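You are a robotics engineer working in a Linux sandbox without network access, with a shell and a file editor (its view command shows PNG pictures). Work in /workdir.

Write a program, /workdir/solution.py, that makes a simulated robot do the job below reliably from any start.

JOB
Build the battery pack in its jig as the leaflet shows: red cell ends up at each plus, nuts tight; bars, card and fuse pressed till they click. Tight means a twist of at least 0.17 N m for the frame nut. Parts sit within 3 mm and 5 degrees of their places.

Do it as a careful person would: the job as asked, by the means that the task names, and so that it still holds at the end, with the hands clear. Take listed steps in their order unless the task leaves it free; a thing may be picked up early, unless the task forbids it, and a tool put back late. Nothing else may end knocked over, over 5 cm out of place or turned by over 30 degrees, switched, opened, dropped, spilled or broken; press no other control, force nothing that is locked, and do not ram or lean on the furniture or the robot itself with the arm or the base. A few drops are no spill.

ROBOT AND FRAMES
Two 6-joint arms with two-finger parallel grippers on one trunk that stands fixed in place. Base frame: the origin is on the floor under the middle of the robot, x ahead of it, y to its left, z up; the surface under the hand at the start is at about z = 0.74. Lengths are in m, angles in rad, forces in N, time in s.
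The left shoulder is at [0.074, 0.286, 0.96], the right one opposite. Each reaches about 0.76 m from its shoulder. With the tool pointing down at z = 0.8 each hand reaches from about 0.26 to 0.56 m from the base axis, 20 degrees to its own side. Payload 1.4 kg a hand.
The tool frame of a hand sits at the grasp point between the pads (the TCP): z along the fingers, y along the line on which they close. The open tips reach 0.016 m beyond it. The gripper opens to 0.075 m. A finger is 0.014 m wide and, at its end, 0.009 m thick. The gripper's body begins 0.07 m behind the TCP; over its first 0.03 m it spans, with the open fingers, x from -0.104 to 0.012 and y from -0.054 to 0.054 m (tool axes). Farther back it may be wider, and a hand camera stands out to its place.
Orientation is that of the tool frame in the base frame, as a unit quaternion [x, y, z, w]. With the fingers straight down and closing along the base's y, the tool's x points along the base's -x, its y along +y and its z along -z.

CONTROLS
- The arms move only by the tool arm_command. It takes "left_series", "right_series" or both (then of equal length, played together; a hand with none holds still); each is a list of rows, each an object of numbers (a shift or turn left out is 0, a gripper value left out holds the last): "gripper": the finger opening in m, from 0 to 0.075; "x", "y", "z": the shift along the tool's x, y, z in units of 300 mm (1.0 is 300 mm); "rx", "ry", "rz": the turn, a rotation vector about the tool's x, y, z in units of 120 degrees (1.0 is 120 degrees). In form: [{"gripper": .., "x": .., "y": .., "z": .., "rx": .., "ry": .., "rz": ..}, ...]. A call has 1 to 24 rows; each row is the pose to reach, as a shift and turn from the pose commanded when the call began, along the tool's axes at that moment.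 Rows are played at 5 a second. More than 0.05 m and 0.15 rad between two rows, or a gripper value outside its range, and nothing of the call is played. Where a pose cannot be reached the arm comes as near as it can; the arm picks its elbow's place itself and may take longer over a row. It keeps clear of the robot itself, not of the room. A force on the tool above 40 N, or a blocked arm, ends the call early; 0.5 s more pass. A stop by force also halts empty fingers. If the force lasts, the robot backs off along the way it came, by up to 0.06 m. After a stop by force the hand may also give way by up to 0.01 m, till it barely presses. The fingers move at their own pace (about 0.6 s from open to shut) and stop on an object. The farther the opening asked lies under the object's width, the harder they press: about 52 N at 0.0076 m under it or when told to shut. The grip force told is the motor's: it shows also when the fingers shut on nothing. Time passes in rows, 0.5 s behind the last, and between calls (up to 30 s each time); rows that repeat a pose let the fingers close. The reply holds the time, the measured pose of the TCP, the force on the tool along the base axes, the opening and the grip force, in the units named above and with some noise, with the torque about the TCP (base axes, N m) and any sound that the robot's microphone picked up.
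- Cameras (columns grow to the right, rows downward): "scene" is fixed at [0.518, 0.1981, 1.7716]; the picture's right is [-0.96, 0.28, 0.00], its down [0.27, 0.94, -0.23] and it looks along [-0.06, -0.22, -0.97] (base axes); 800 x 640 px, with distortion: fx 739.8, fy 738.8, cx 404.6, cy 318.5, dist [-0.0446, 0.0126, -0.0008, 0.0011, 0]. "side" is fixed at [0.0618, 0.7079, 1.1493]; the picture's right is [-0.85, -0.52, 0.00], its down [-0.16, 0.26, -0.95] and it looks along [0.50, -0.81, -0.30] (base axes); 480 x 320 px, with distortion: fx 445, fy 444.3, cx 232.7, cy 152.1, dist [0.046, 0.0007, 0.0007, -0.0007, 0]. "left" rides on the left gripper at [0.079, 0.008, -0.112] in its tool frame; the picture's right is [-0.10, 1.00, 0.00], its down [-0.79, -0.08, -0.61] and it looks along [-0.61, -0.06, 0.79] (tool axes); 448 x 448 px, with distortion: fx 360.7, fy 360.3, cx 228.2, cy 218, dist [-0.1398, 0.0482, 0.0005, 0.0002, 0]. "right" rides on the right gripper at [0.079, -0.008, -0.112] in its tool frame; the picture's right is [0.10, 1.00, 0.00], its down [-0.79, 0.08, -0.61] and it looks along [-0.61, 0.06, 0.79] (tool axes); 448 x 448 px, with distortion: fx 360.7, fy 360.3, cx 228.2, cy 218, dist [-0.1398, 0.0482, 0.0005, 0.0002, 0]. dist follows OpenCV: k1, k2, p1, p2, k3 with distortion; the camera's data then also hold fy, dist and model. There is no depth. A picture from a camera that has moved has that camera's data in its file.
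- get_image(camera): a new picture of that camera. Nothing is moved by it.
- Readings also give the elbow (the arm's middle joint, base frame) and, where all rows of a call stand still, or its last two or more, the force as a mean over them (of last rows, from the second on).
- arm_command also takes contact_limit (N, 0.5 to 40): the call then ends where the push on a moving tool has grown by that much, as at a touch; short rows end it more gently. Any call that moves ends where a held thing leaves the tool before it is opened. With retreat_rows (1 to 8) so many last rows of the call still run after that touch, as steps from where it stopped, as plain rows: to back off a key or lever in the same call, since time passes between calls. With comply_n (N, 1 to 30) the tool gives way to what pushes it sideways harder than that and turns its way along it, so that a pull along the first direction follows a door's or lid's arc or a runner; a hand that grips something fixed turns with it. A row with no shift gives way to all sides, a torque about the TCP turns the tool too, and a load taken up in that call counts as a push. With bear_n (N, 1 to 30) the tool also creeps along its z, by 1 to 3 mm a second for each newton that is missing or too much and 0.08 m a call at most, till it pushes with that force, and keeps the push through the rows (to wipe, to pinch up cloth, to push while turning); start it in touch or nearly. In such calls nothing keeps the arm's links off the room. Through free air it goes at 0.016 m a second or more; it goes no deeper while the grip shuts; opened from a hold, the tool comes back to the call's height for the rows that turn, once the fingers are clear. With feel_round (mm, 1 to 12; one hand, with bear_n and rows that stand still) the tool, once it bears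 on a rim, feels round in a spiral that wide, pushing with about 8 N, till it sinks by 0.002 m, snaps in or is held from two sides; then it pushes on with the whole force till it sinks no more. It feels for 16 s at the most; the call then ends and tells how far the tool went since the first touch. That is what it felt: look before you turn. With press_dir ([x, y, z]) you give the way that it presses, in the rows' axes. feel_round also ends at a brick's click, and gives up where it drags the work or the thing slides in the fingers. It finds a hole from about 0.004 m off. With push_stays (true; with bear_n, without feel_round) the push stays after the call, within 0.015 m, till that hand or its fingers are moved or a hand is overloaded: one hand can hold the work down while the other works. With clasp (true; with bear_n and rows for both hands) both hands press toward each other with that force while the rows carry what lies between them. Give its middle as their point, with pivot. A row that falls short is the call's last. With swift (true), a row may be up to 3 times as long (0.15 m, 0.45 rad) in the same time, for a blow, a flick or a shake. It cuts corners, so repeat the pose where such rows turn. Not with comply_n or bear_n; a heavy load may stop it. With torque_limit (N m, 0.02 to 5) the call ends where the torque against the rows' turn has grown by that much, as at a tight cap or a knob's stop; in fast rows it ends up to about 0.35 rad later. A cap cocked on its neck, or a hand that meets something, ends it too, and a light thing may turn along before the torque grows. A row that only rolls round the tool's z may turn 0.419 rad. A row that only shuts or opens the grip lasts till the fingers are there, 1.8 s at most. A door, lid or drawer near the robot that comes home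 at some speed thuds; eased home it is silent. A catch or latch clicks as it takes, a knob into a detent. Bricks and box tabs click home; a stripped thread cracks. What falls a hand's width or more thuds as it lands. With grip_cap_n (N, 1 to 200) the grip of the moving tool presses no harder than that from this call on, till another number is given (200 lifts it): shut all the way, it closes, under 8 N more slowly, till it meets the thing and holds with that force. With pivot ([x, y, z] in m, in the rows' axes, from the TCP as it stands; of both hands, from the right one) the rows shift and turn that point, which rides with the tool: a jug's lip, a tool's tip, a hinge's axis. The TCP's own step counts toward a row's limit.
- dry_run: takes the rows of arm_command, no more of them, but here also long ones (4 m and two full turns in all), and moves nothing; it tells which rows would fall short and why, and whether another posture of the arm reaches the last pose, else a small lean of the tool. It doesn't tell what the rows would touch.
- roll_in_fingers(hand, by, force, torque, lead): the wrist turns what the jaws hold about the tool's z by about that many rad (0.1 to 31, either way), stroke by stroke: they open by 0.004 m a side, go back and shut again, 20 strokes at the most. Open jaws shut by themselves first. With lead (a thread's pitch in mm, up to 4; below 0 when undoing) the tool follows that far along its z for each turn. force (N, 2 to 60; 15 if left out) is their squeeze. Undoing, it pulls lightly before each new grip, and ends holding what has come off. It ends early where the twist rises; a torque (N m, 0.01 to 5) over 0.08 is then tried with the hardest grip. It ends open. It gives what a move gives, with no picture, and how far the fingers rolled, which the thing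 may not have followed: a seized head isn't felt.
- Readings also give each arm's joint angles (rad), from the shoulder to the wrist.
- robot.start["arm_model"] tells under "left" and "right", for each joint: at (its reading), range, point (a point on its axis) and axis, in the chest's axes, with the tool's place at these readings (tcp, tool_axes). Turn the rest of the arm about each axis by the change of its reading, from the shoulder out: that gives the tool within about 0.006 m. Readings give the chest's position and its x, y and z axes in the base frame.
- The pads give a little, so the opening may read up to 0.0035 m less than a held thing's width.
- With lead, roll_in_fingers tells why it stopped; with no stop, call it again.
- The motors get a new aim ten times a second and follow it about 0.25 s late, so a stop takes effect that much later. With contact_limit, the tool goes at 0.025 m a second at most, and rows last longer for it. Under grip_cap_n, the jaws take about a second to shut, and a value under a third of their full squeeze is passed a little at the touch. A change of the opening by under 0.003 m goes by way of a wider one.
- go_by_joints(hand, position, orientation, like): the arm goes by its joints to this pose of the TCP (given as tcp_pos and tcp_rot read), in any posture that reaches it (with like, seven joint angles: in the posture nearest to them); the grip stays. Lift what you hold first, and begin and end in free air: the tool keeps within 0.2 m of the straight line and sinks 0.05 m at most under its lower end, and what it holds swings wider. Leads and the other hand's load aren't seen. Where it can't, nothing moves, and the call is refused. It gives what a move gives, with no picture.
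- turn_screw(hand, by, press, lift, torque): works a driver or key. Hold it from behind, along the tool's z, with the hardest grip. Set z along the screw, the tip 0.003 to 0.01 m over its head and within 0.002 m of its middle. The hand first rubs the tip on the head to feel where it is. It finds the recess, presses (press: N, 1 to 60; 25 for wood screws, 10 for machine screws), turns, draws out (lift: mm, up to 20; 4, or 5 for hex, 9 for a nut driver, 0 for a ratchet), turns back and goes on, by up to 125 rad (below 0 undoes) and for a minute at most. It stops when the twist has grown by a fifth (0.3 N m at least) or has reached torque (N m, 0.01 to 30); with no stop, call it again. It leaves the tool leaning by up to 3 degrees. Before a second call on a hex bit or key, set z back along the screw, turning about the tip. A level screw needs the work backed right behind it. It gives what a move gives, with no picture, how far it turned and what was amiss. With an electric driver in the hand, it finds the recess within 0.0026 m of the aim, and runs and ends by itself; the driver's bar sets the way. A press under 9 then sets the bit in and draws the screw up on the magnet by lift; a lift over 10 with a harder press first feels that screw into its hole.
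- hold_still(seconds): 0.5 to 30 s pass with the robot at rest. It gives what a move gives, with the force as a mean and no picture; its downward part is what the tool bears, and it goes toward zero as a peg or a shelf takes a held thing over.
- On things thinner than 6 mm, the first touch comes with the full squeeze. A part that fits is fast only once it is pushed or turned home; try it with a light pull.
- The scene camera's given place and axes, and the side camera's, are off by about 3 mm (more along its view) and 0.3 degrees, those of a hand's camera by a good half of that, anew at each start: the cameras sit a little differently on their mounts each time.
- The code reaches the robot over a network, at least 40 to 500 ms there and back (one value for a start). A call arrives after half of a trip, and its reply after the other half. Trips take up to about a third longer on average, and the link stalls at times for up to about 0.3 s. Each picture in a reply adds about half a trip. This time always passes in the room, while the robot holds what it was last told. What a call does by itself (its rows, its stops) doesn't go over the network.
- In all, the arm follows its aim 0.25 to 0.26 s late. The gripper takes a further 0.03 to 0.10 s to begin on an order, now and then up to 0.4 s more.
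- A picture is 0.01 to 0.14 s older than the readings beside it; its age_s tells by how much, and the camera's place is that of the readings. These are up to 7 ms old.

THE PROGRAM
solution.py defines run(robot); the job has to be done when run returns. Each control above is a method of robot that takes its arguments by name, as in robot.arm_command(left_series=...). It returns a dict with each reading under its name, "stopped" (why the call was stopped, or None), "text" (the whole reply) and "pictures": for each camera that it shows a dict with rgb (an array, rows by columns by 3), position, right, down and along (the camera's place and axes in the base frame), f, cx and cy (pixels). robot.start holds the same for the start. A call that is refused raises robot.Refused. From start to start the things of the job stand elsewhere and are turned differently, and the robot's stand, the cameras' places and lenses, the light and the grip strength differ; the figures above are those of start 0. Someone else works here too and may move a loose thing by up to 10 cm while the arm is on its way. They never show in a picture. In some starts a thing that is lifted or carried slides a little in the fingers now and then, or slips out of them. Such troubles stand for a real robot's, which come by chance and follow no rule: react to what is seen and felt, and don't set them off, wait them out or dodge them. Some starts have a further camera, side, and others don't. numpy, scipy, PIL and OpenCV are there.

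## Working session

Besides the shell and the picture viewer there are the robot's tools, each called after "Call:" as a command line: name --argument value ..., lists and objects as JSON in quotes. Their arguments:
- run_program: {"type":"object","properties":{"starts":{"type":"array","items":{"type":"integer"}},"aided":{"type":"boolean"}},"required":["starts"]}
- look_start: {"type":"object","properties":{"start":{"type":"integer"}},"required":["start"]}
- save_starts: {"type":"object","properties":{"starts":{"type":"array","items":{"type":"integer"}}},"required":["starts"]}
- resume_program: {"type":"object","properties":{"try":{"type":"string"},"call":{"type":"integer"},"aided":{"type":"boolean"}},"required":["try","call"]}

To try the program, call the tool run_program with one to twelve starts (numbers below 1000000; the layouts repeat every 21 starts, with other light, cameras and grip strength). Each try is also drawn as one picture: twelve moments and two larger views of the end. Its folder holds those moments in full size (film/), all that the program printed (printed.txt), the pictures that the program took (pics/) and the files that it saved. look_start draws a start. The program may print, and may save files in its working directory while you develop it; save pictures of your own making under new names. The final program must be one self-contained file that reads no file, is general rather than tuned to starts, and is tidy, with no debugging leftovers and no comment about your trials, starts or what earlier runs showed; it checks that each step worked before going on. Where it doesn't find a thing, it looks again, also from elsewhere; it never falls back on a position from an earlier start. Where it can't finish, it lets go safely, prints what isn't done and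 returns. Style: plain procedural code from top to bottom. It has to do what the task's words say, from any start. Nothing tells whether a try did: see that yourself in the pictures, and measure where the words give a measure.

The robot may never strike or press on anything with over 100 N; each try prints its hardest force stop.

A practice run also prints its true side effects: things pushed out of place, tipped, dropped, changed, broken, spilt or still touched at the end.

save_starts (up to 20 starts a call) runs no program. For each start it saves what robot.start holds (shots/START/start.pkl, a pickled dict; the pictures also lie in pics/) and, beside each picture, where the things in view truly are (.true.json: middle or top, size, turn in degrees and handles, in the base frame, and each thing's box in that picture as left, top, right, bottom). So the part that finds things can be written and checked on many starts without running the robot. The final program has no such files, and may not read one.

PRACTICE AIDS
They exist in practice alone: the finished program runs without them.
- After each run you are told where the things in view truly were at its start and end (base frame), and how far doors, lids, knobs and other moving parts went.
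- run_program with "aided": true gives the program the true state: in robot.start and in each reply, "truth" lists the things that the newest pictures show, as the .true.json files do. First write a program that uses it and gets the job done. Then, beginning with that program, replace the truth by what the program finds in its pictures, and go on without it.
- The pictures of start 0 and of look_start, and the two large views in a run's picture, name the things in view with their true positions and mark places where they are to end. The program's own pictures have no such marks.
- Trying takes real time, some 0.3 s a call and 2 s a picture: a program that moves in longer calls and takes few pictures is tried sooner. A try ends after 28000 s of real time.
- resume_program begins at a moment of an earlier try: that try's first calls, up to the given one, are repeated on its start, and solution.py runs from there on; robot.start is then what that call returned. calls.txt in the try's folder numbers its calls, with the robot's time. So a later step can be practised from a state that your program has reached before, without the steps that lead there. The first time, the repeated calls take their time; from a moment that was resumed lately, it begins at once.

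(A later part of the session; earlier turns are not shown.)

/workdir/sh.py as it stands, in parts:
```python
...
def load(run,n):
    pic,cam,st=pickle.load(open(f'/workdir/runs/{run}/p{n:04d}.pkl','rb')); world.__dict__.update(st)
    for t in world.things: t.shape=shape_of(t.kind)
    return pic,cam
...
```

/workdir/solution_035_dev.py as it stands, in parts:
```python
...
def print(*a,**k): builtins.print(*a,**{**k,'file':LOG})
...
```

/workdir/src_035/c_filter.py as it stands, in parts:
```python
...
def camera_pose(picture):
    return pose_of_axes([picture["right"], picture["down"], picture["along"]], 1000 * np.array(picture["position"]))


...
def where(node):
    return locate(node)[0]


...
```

View /workdir/v/fuses.png

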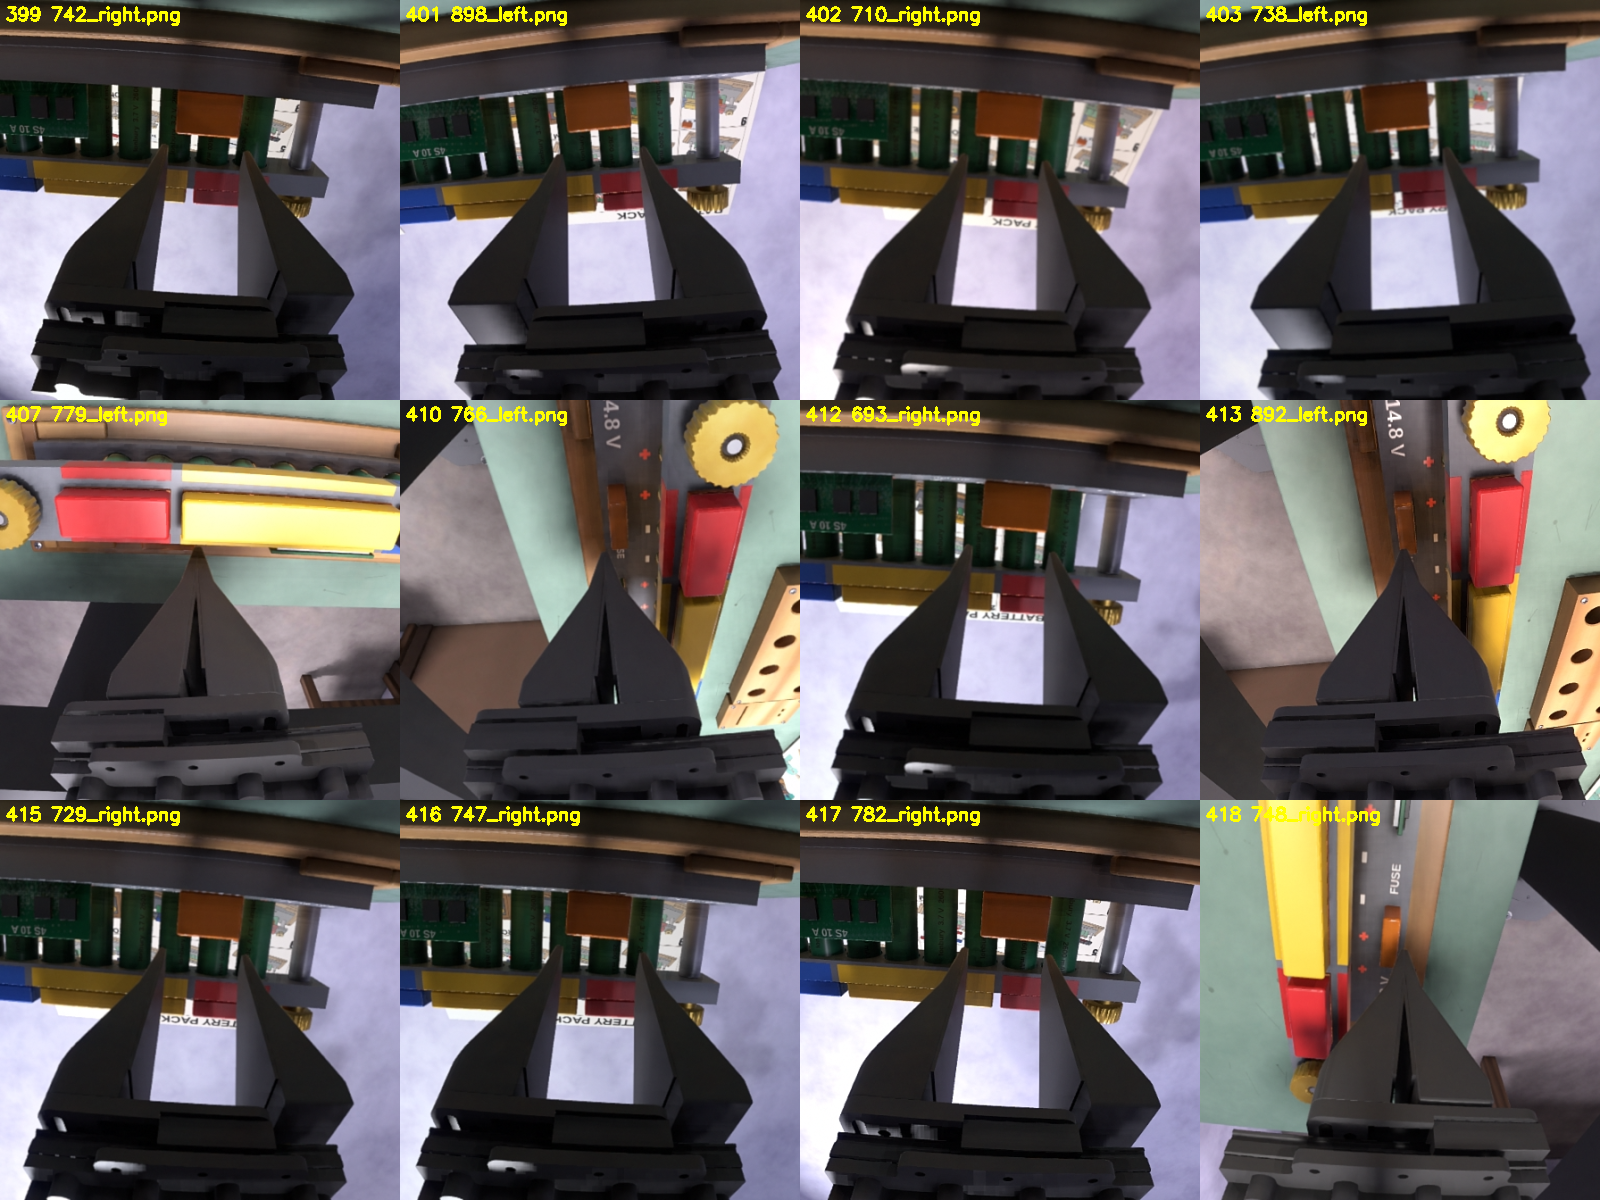

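```bash
cd /workdir && cat > t14.py <<'EOF'
import glob,cv2,numpy as np,os,json
num=lambda p:int(os.path.basename(p).split('_')[0])
H={399:(420,-79),401:(371,70),402:(371,-79),403:(371,-29),407:(321,-131),410:(370,-30),412:(370,-129),413:(321,-129),415:(371,69),416:(371,21),417:(421,-29),418:(371,-80)}
def proj(j,P):
    R=np.array([j['right'],j['down'],j['along']]); L=(P/1000-j['position'])@R.T
    return cv2.projectPoints(L.reshape(-1,3),np.zeros(3),np.zeros(3),np.array([[j['f'],0,j['cx']],[0,j['fy'],j['cy']],[0,0,1.]]),np.array(j['dist'],float))[0].reshape(*P.shape[:-1],2)
ims=[]
for s,(x,y) in H.items():
    best=None
    for f in sorted(glob.glob(f'runs/038_start{s}/pics/*scene.png'),key=num)[1:]:
        j=json.load(open(f[:-4]+'.json')); im=cv2.imread(f)
        X,Y=np.meshgrid(x+13+np.arange(35,-35,-.5),y+np.arange(130,-130,-.5),indexing='ij')
        m=np.float32(proj(j,np.dstack([X,Y,0*X+820]))); v=cv2.remap(im,m[...,0],m[...,1],cv2.INTER_CUBIC)
        c=np.float32(v[30:110,70:450]); b,g,r=cv2.split(c); top=((r>1.35*g)&(r>130))|(c.min(2)>185); green=(g>1.25*r)&(g<110)
        yellow=((r>1.6*b)&(g>1.6*b)&(g>.8*r)&(r>120)).mean()
        score=top.mean()+.3*green.mean()-3*yellow
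        if best is None or score>best[0]: best=(score,v,num(f))
    v=best[1].copy(); cv2.putText(v,f'{s} #{best[2]}',(3,16),0,.55,(0,255,255),2); ims.append(v)
cv2.imwrite('v/cells.png',np.vstack([np.hstack(ims[k:k+3]) for k in (0,3,6,9)]))
fs=sorted([p for p in glob.glob('runs/038_start407/pics/*.png') if 'scene' not in p],key=num)[-5:]
ims=[cv2.putText(cv2.imread(f),os.path.basename(f),(5,20),0,.6,(0,255,255),2) for f in fs]
e=cv2.imread(sorted(glob.glob('runs/038_start407/film/*.png'))[-1]); print(e.shape); ims.append(cv2.resize(e,(448,448)))
cv2.imwrite('v/407.png',np.vstack([np.hstack(ims[:3]),np.hstack(ims[3:])]))
EOF
python t14.py; grep -h "'torque_limit': 0.26" runs/034_start*/log.txt | grep -i "torque\b.*\(grown\|changed\|twist\)\|stopped" | sed 's/.*F\[/F[/' | cut -c1-260 | head -8; grep -h "'torque_limit': 0.26" runs/03[34]_start*/log.txt | wc -l
```

```text
(400, 640, 3)
F[0.4 -0.2 0.3] Mz-0.01 G42 gap21.4 {'grip_cap_n': 46, 'torque_limit': 0.26} stopped in row 15 (left hand): the torque grew by the amount asked; the commanded pose is now the measured one stopped in row 15 (left hand): the torque grew by the amount asked; the 
F[1.8 1.3 0.4] Mz0.00 G45 gap22.2 {'grip_cap_n': 46, 'torque_limit': 0.26} stopped in row 15 (right hand): the torque grew by the amount asked; the commanded pose is now the measured one stopped in row 15 (right hand): the torque grew by the amount asked; the 
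F[-0.8 1.1 0.3] Mz0.14 G46 gap21.4 {'grip_cap_n': 46, 'torque_limit': 0.26} stopped in row 15 (left hand): the torque grew by the amount asked; the commanded pose is now the measured one stopped in row 15 (left hand): the torque grew by the amount asked; the c
F[0.3 -0.9 -0.6] Mz0.01 G46 gap22.6 {'grip_cap_n': 46, 'torque_limit': 0.26} stopped in row 15 (right hand): the torque grew by the amount asked; the commanded pose is now the measured one stopped in row 15 (right hand): the torque grew by the amount asked; th
F[-1.6 0.3 0.2] Mz0.06 G44 gap22.2 {'grip_cap_n': 46, 'torque_limit': 0.26} stopped in row 12 (left hand): the torque grew by the amount asked; the commanded pose is now the measured one stopped in row 12 (left hand): the torque grew by the amount asked; the c
F[1.7 1.8 1.7] Mz-0.03 G43 gap22.4 {'grip_cap_n': 46, 'torque_limit': 0.26} stopped in row 5 (right hand): the torque grew by the amount asked; the commanded pose is now the measured one stopped in row 5 (right hand): the torque grew by the amount asked; the c
F[0.1 -0.5 0.5] Mz0.05 G43 gap21.7 {'grip_cap_n': 46, 'torque_limit': 0.26} stopped in row 14 (left hand): the torque grew by the amount asked; the commanded pose is now the measured one stopped in row 14 (left hand): the torque grew by the amount asked; the c
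F[0.1 -0.8 -0.6] Mz0.01 G43 gap21.4 {'grip_cap_n': 46, 'torque_limit': 0.26} stopped in row 15 (right hand): the torque grew by the amount asked; the commanded pose is now the measured one stopped in row 15 (right hand): the torque grew by the amount asked; th
75
```

View /workdir/v/cells.png

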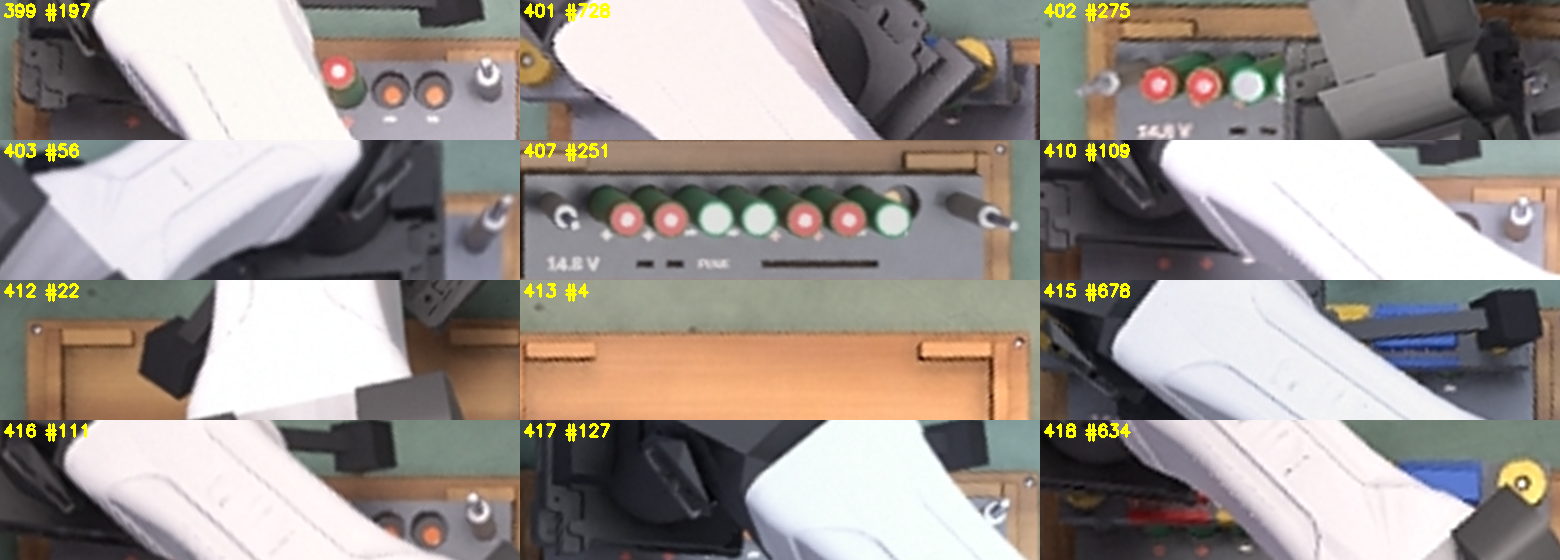

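View /workdir/v/407.png

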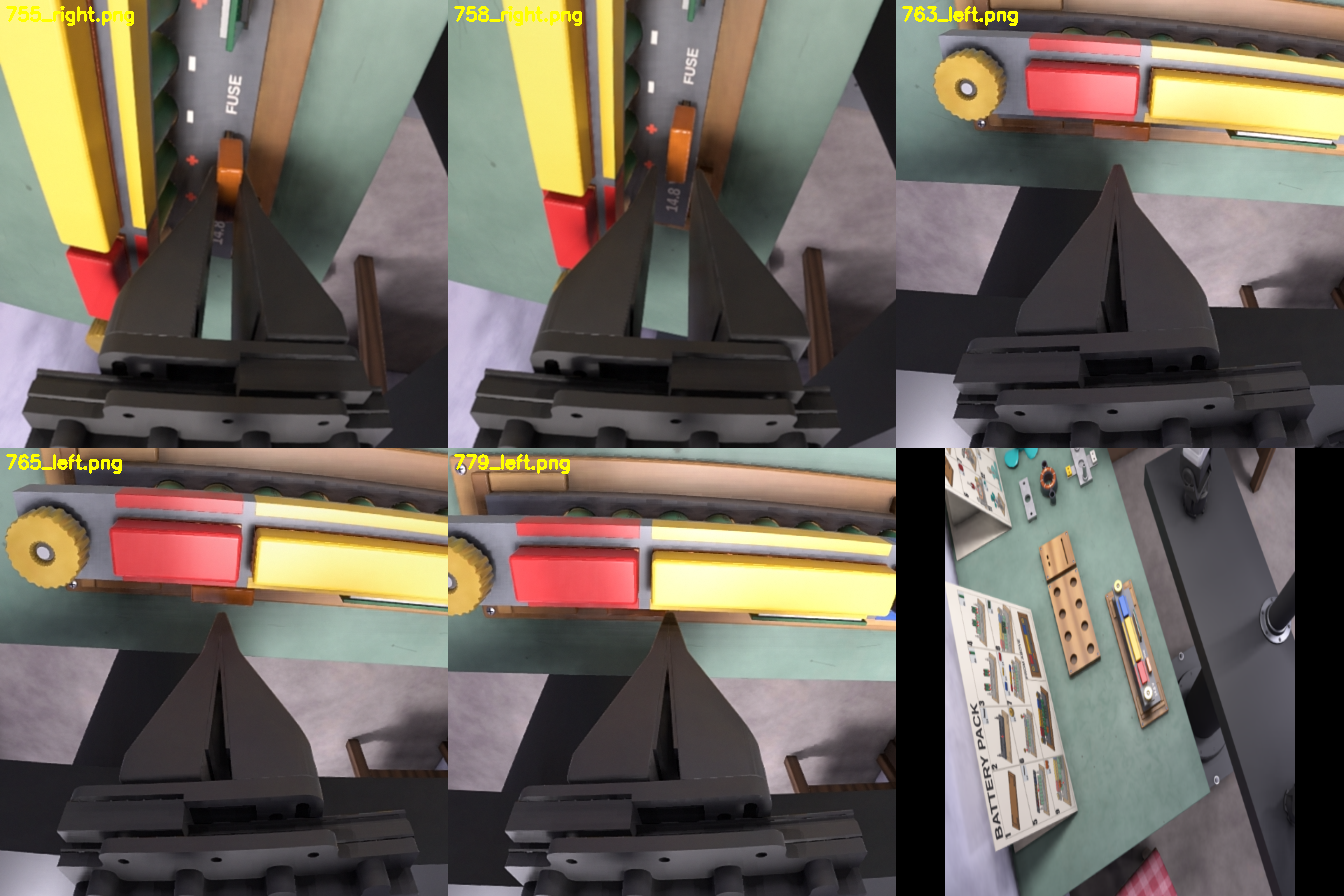

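```bash
cd /workdir && python - <<'EOF'
src=open('t14.py').read(); exec(src[:src.index('ims=[]')])
def blobs(m,lo,hi):
    n,_,st,_=cv2.connectedComponentsWithStats(cv2.morphologyEx(np.uint8(m),cv2.MORPH_OPEN,np.ones((3,3),np.uint8)))
    return sum(lo<w<hi and lo<h<hi and a>.5*w*h for _,_,w,h,a in st[1:])
ims=[]
for s,(x,y) in H.items():
    found=[]
    for f in sorted(glob.glob(f'runs/038_start{s}/pics/*.png'),key=num):
        if not 170<num(f)<480 or 'side' in f: continue
        j=json.load(open(f[:-4]+'.json')); im=cv2.imread(f)
        X,Y=np.meshgrid(x+13+np.arange(40,-40,-.5),y+np.arange(130,-130,-.5),indexing='ij'); P=np.dstack([X,Y,0*X+820])
        L=(P/1000-j['position'])@np.array([j['right'],j['down'],j['along']]).T; q=L[...,:2]/np.maximum(L[...,2:],1e-3); r2=(q**2).sum(2,keepdims=True)
        m=np.float32(np.where(r2<1,q*(1+j['dist'][0]*r2+j['dist'][1]*r2*r2)*j['f']+(j['cx'],j['cy']),-9)); v=cv2.remap(im,m[...,0],m[...,1],cv2.INTER_LINEAR)
        c=np.float32(v); b,g,r=cv2.split(c)
        found.append((blobs((r>1.35*g)&(r>1.2*b)&(r>110)&(g<1.3*b),24,42)+blobs((c.min(2)>120)&(c.max(2)<1.25*c.min(2)),23,40),num(f),v))
    n,k,v=max(found,key=lambda e:e[:2]); v=v.copy(); cv2.putText(v,f'{s} #{k}',(3,16),0,.55,(0,255,255),2); ims.append(v)
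cv2.imwrite('v/cells.png',np.vstack([np.hstack(ims[k:k+3]) for k in (0,3,6,9)]))
e=cv2.imread(sorted(glob.glob('runs/038_start407/film/*.png'))[-1]); cv2.imwrite('v/407.png',cv2.resize(e[110:260,290:410],None,fx=6,fy=6,interpolation=cv2.INTER_CUBIC))
EOF
```

```text
(no output)
```

View /workdir/v/cells.png

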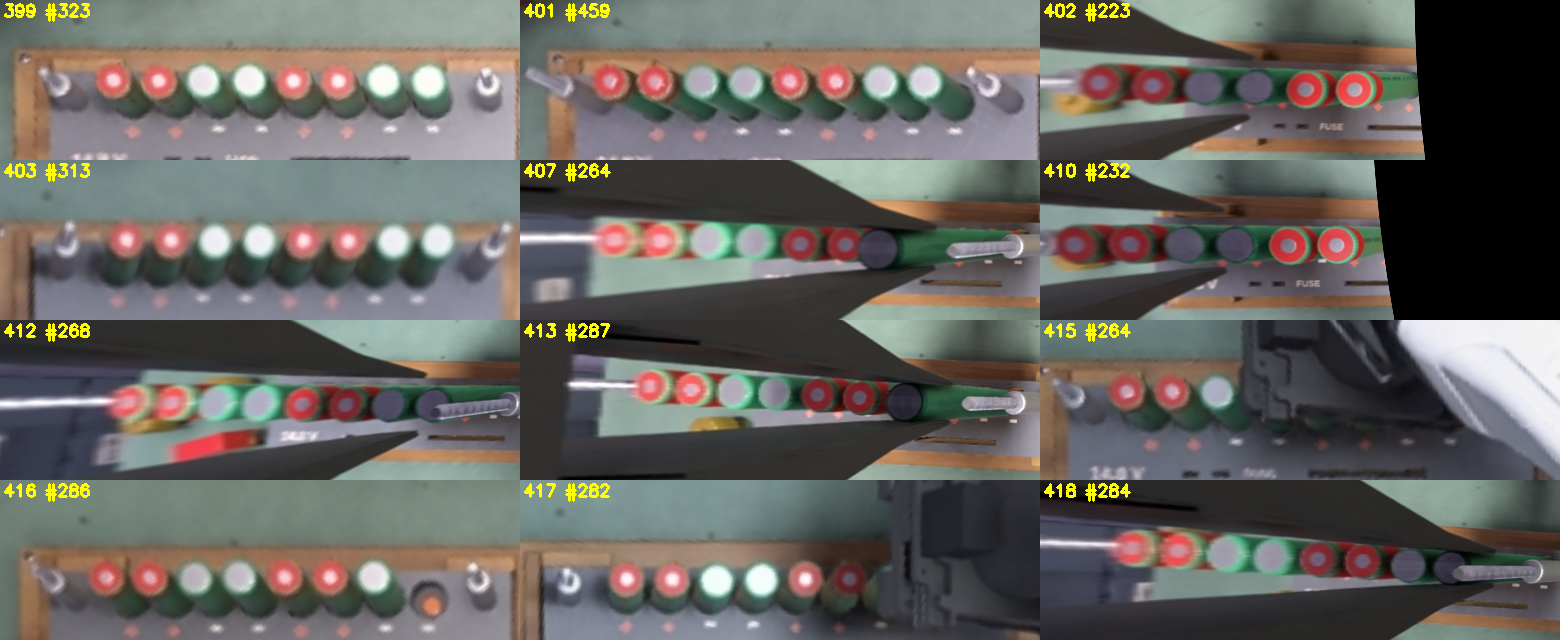

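View /workdir/v/407.png

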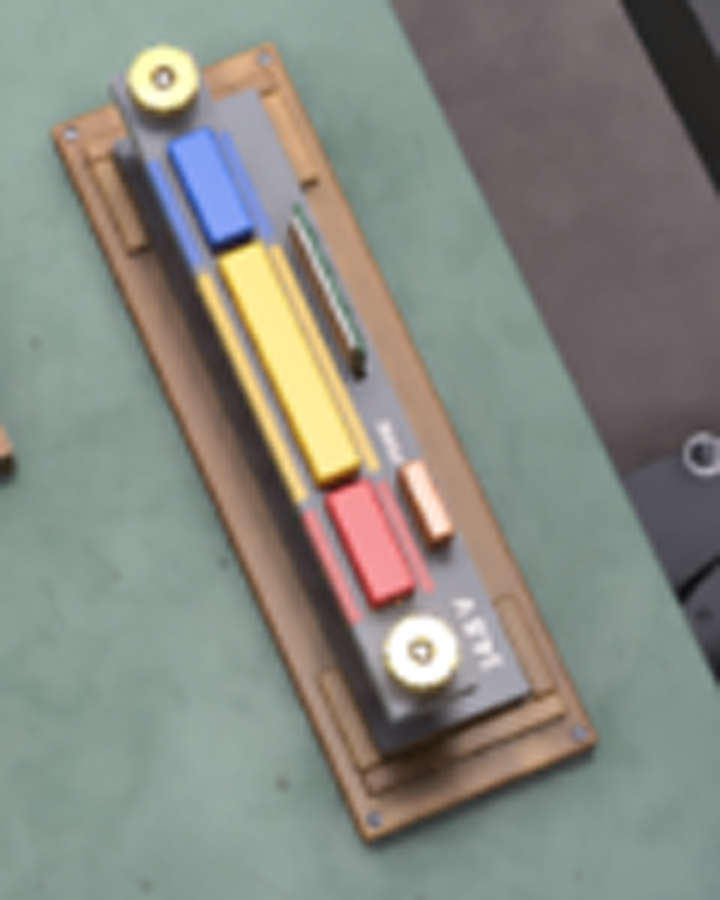

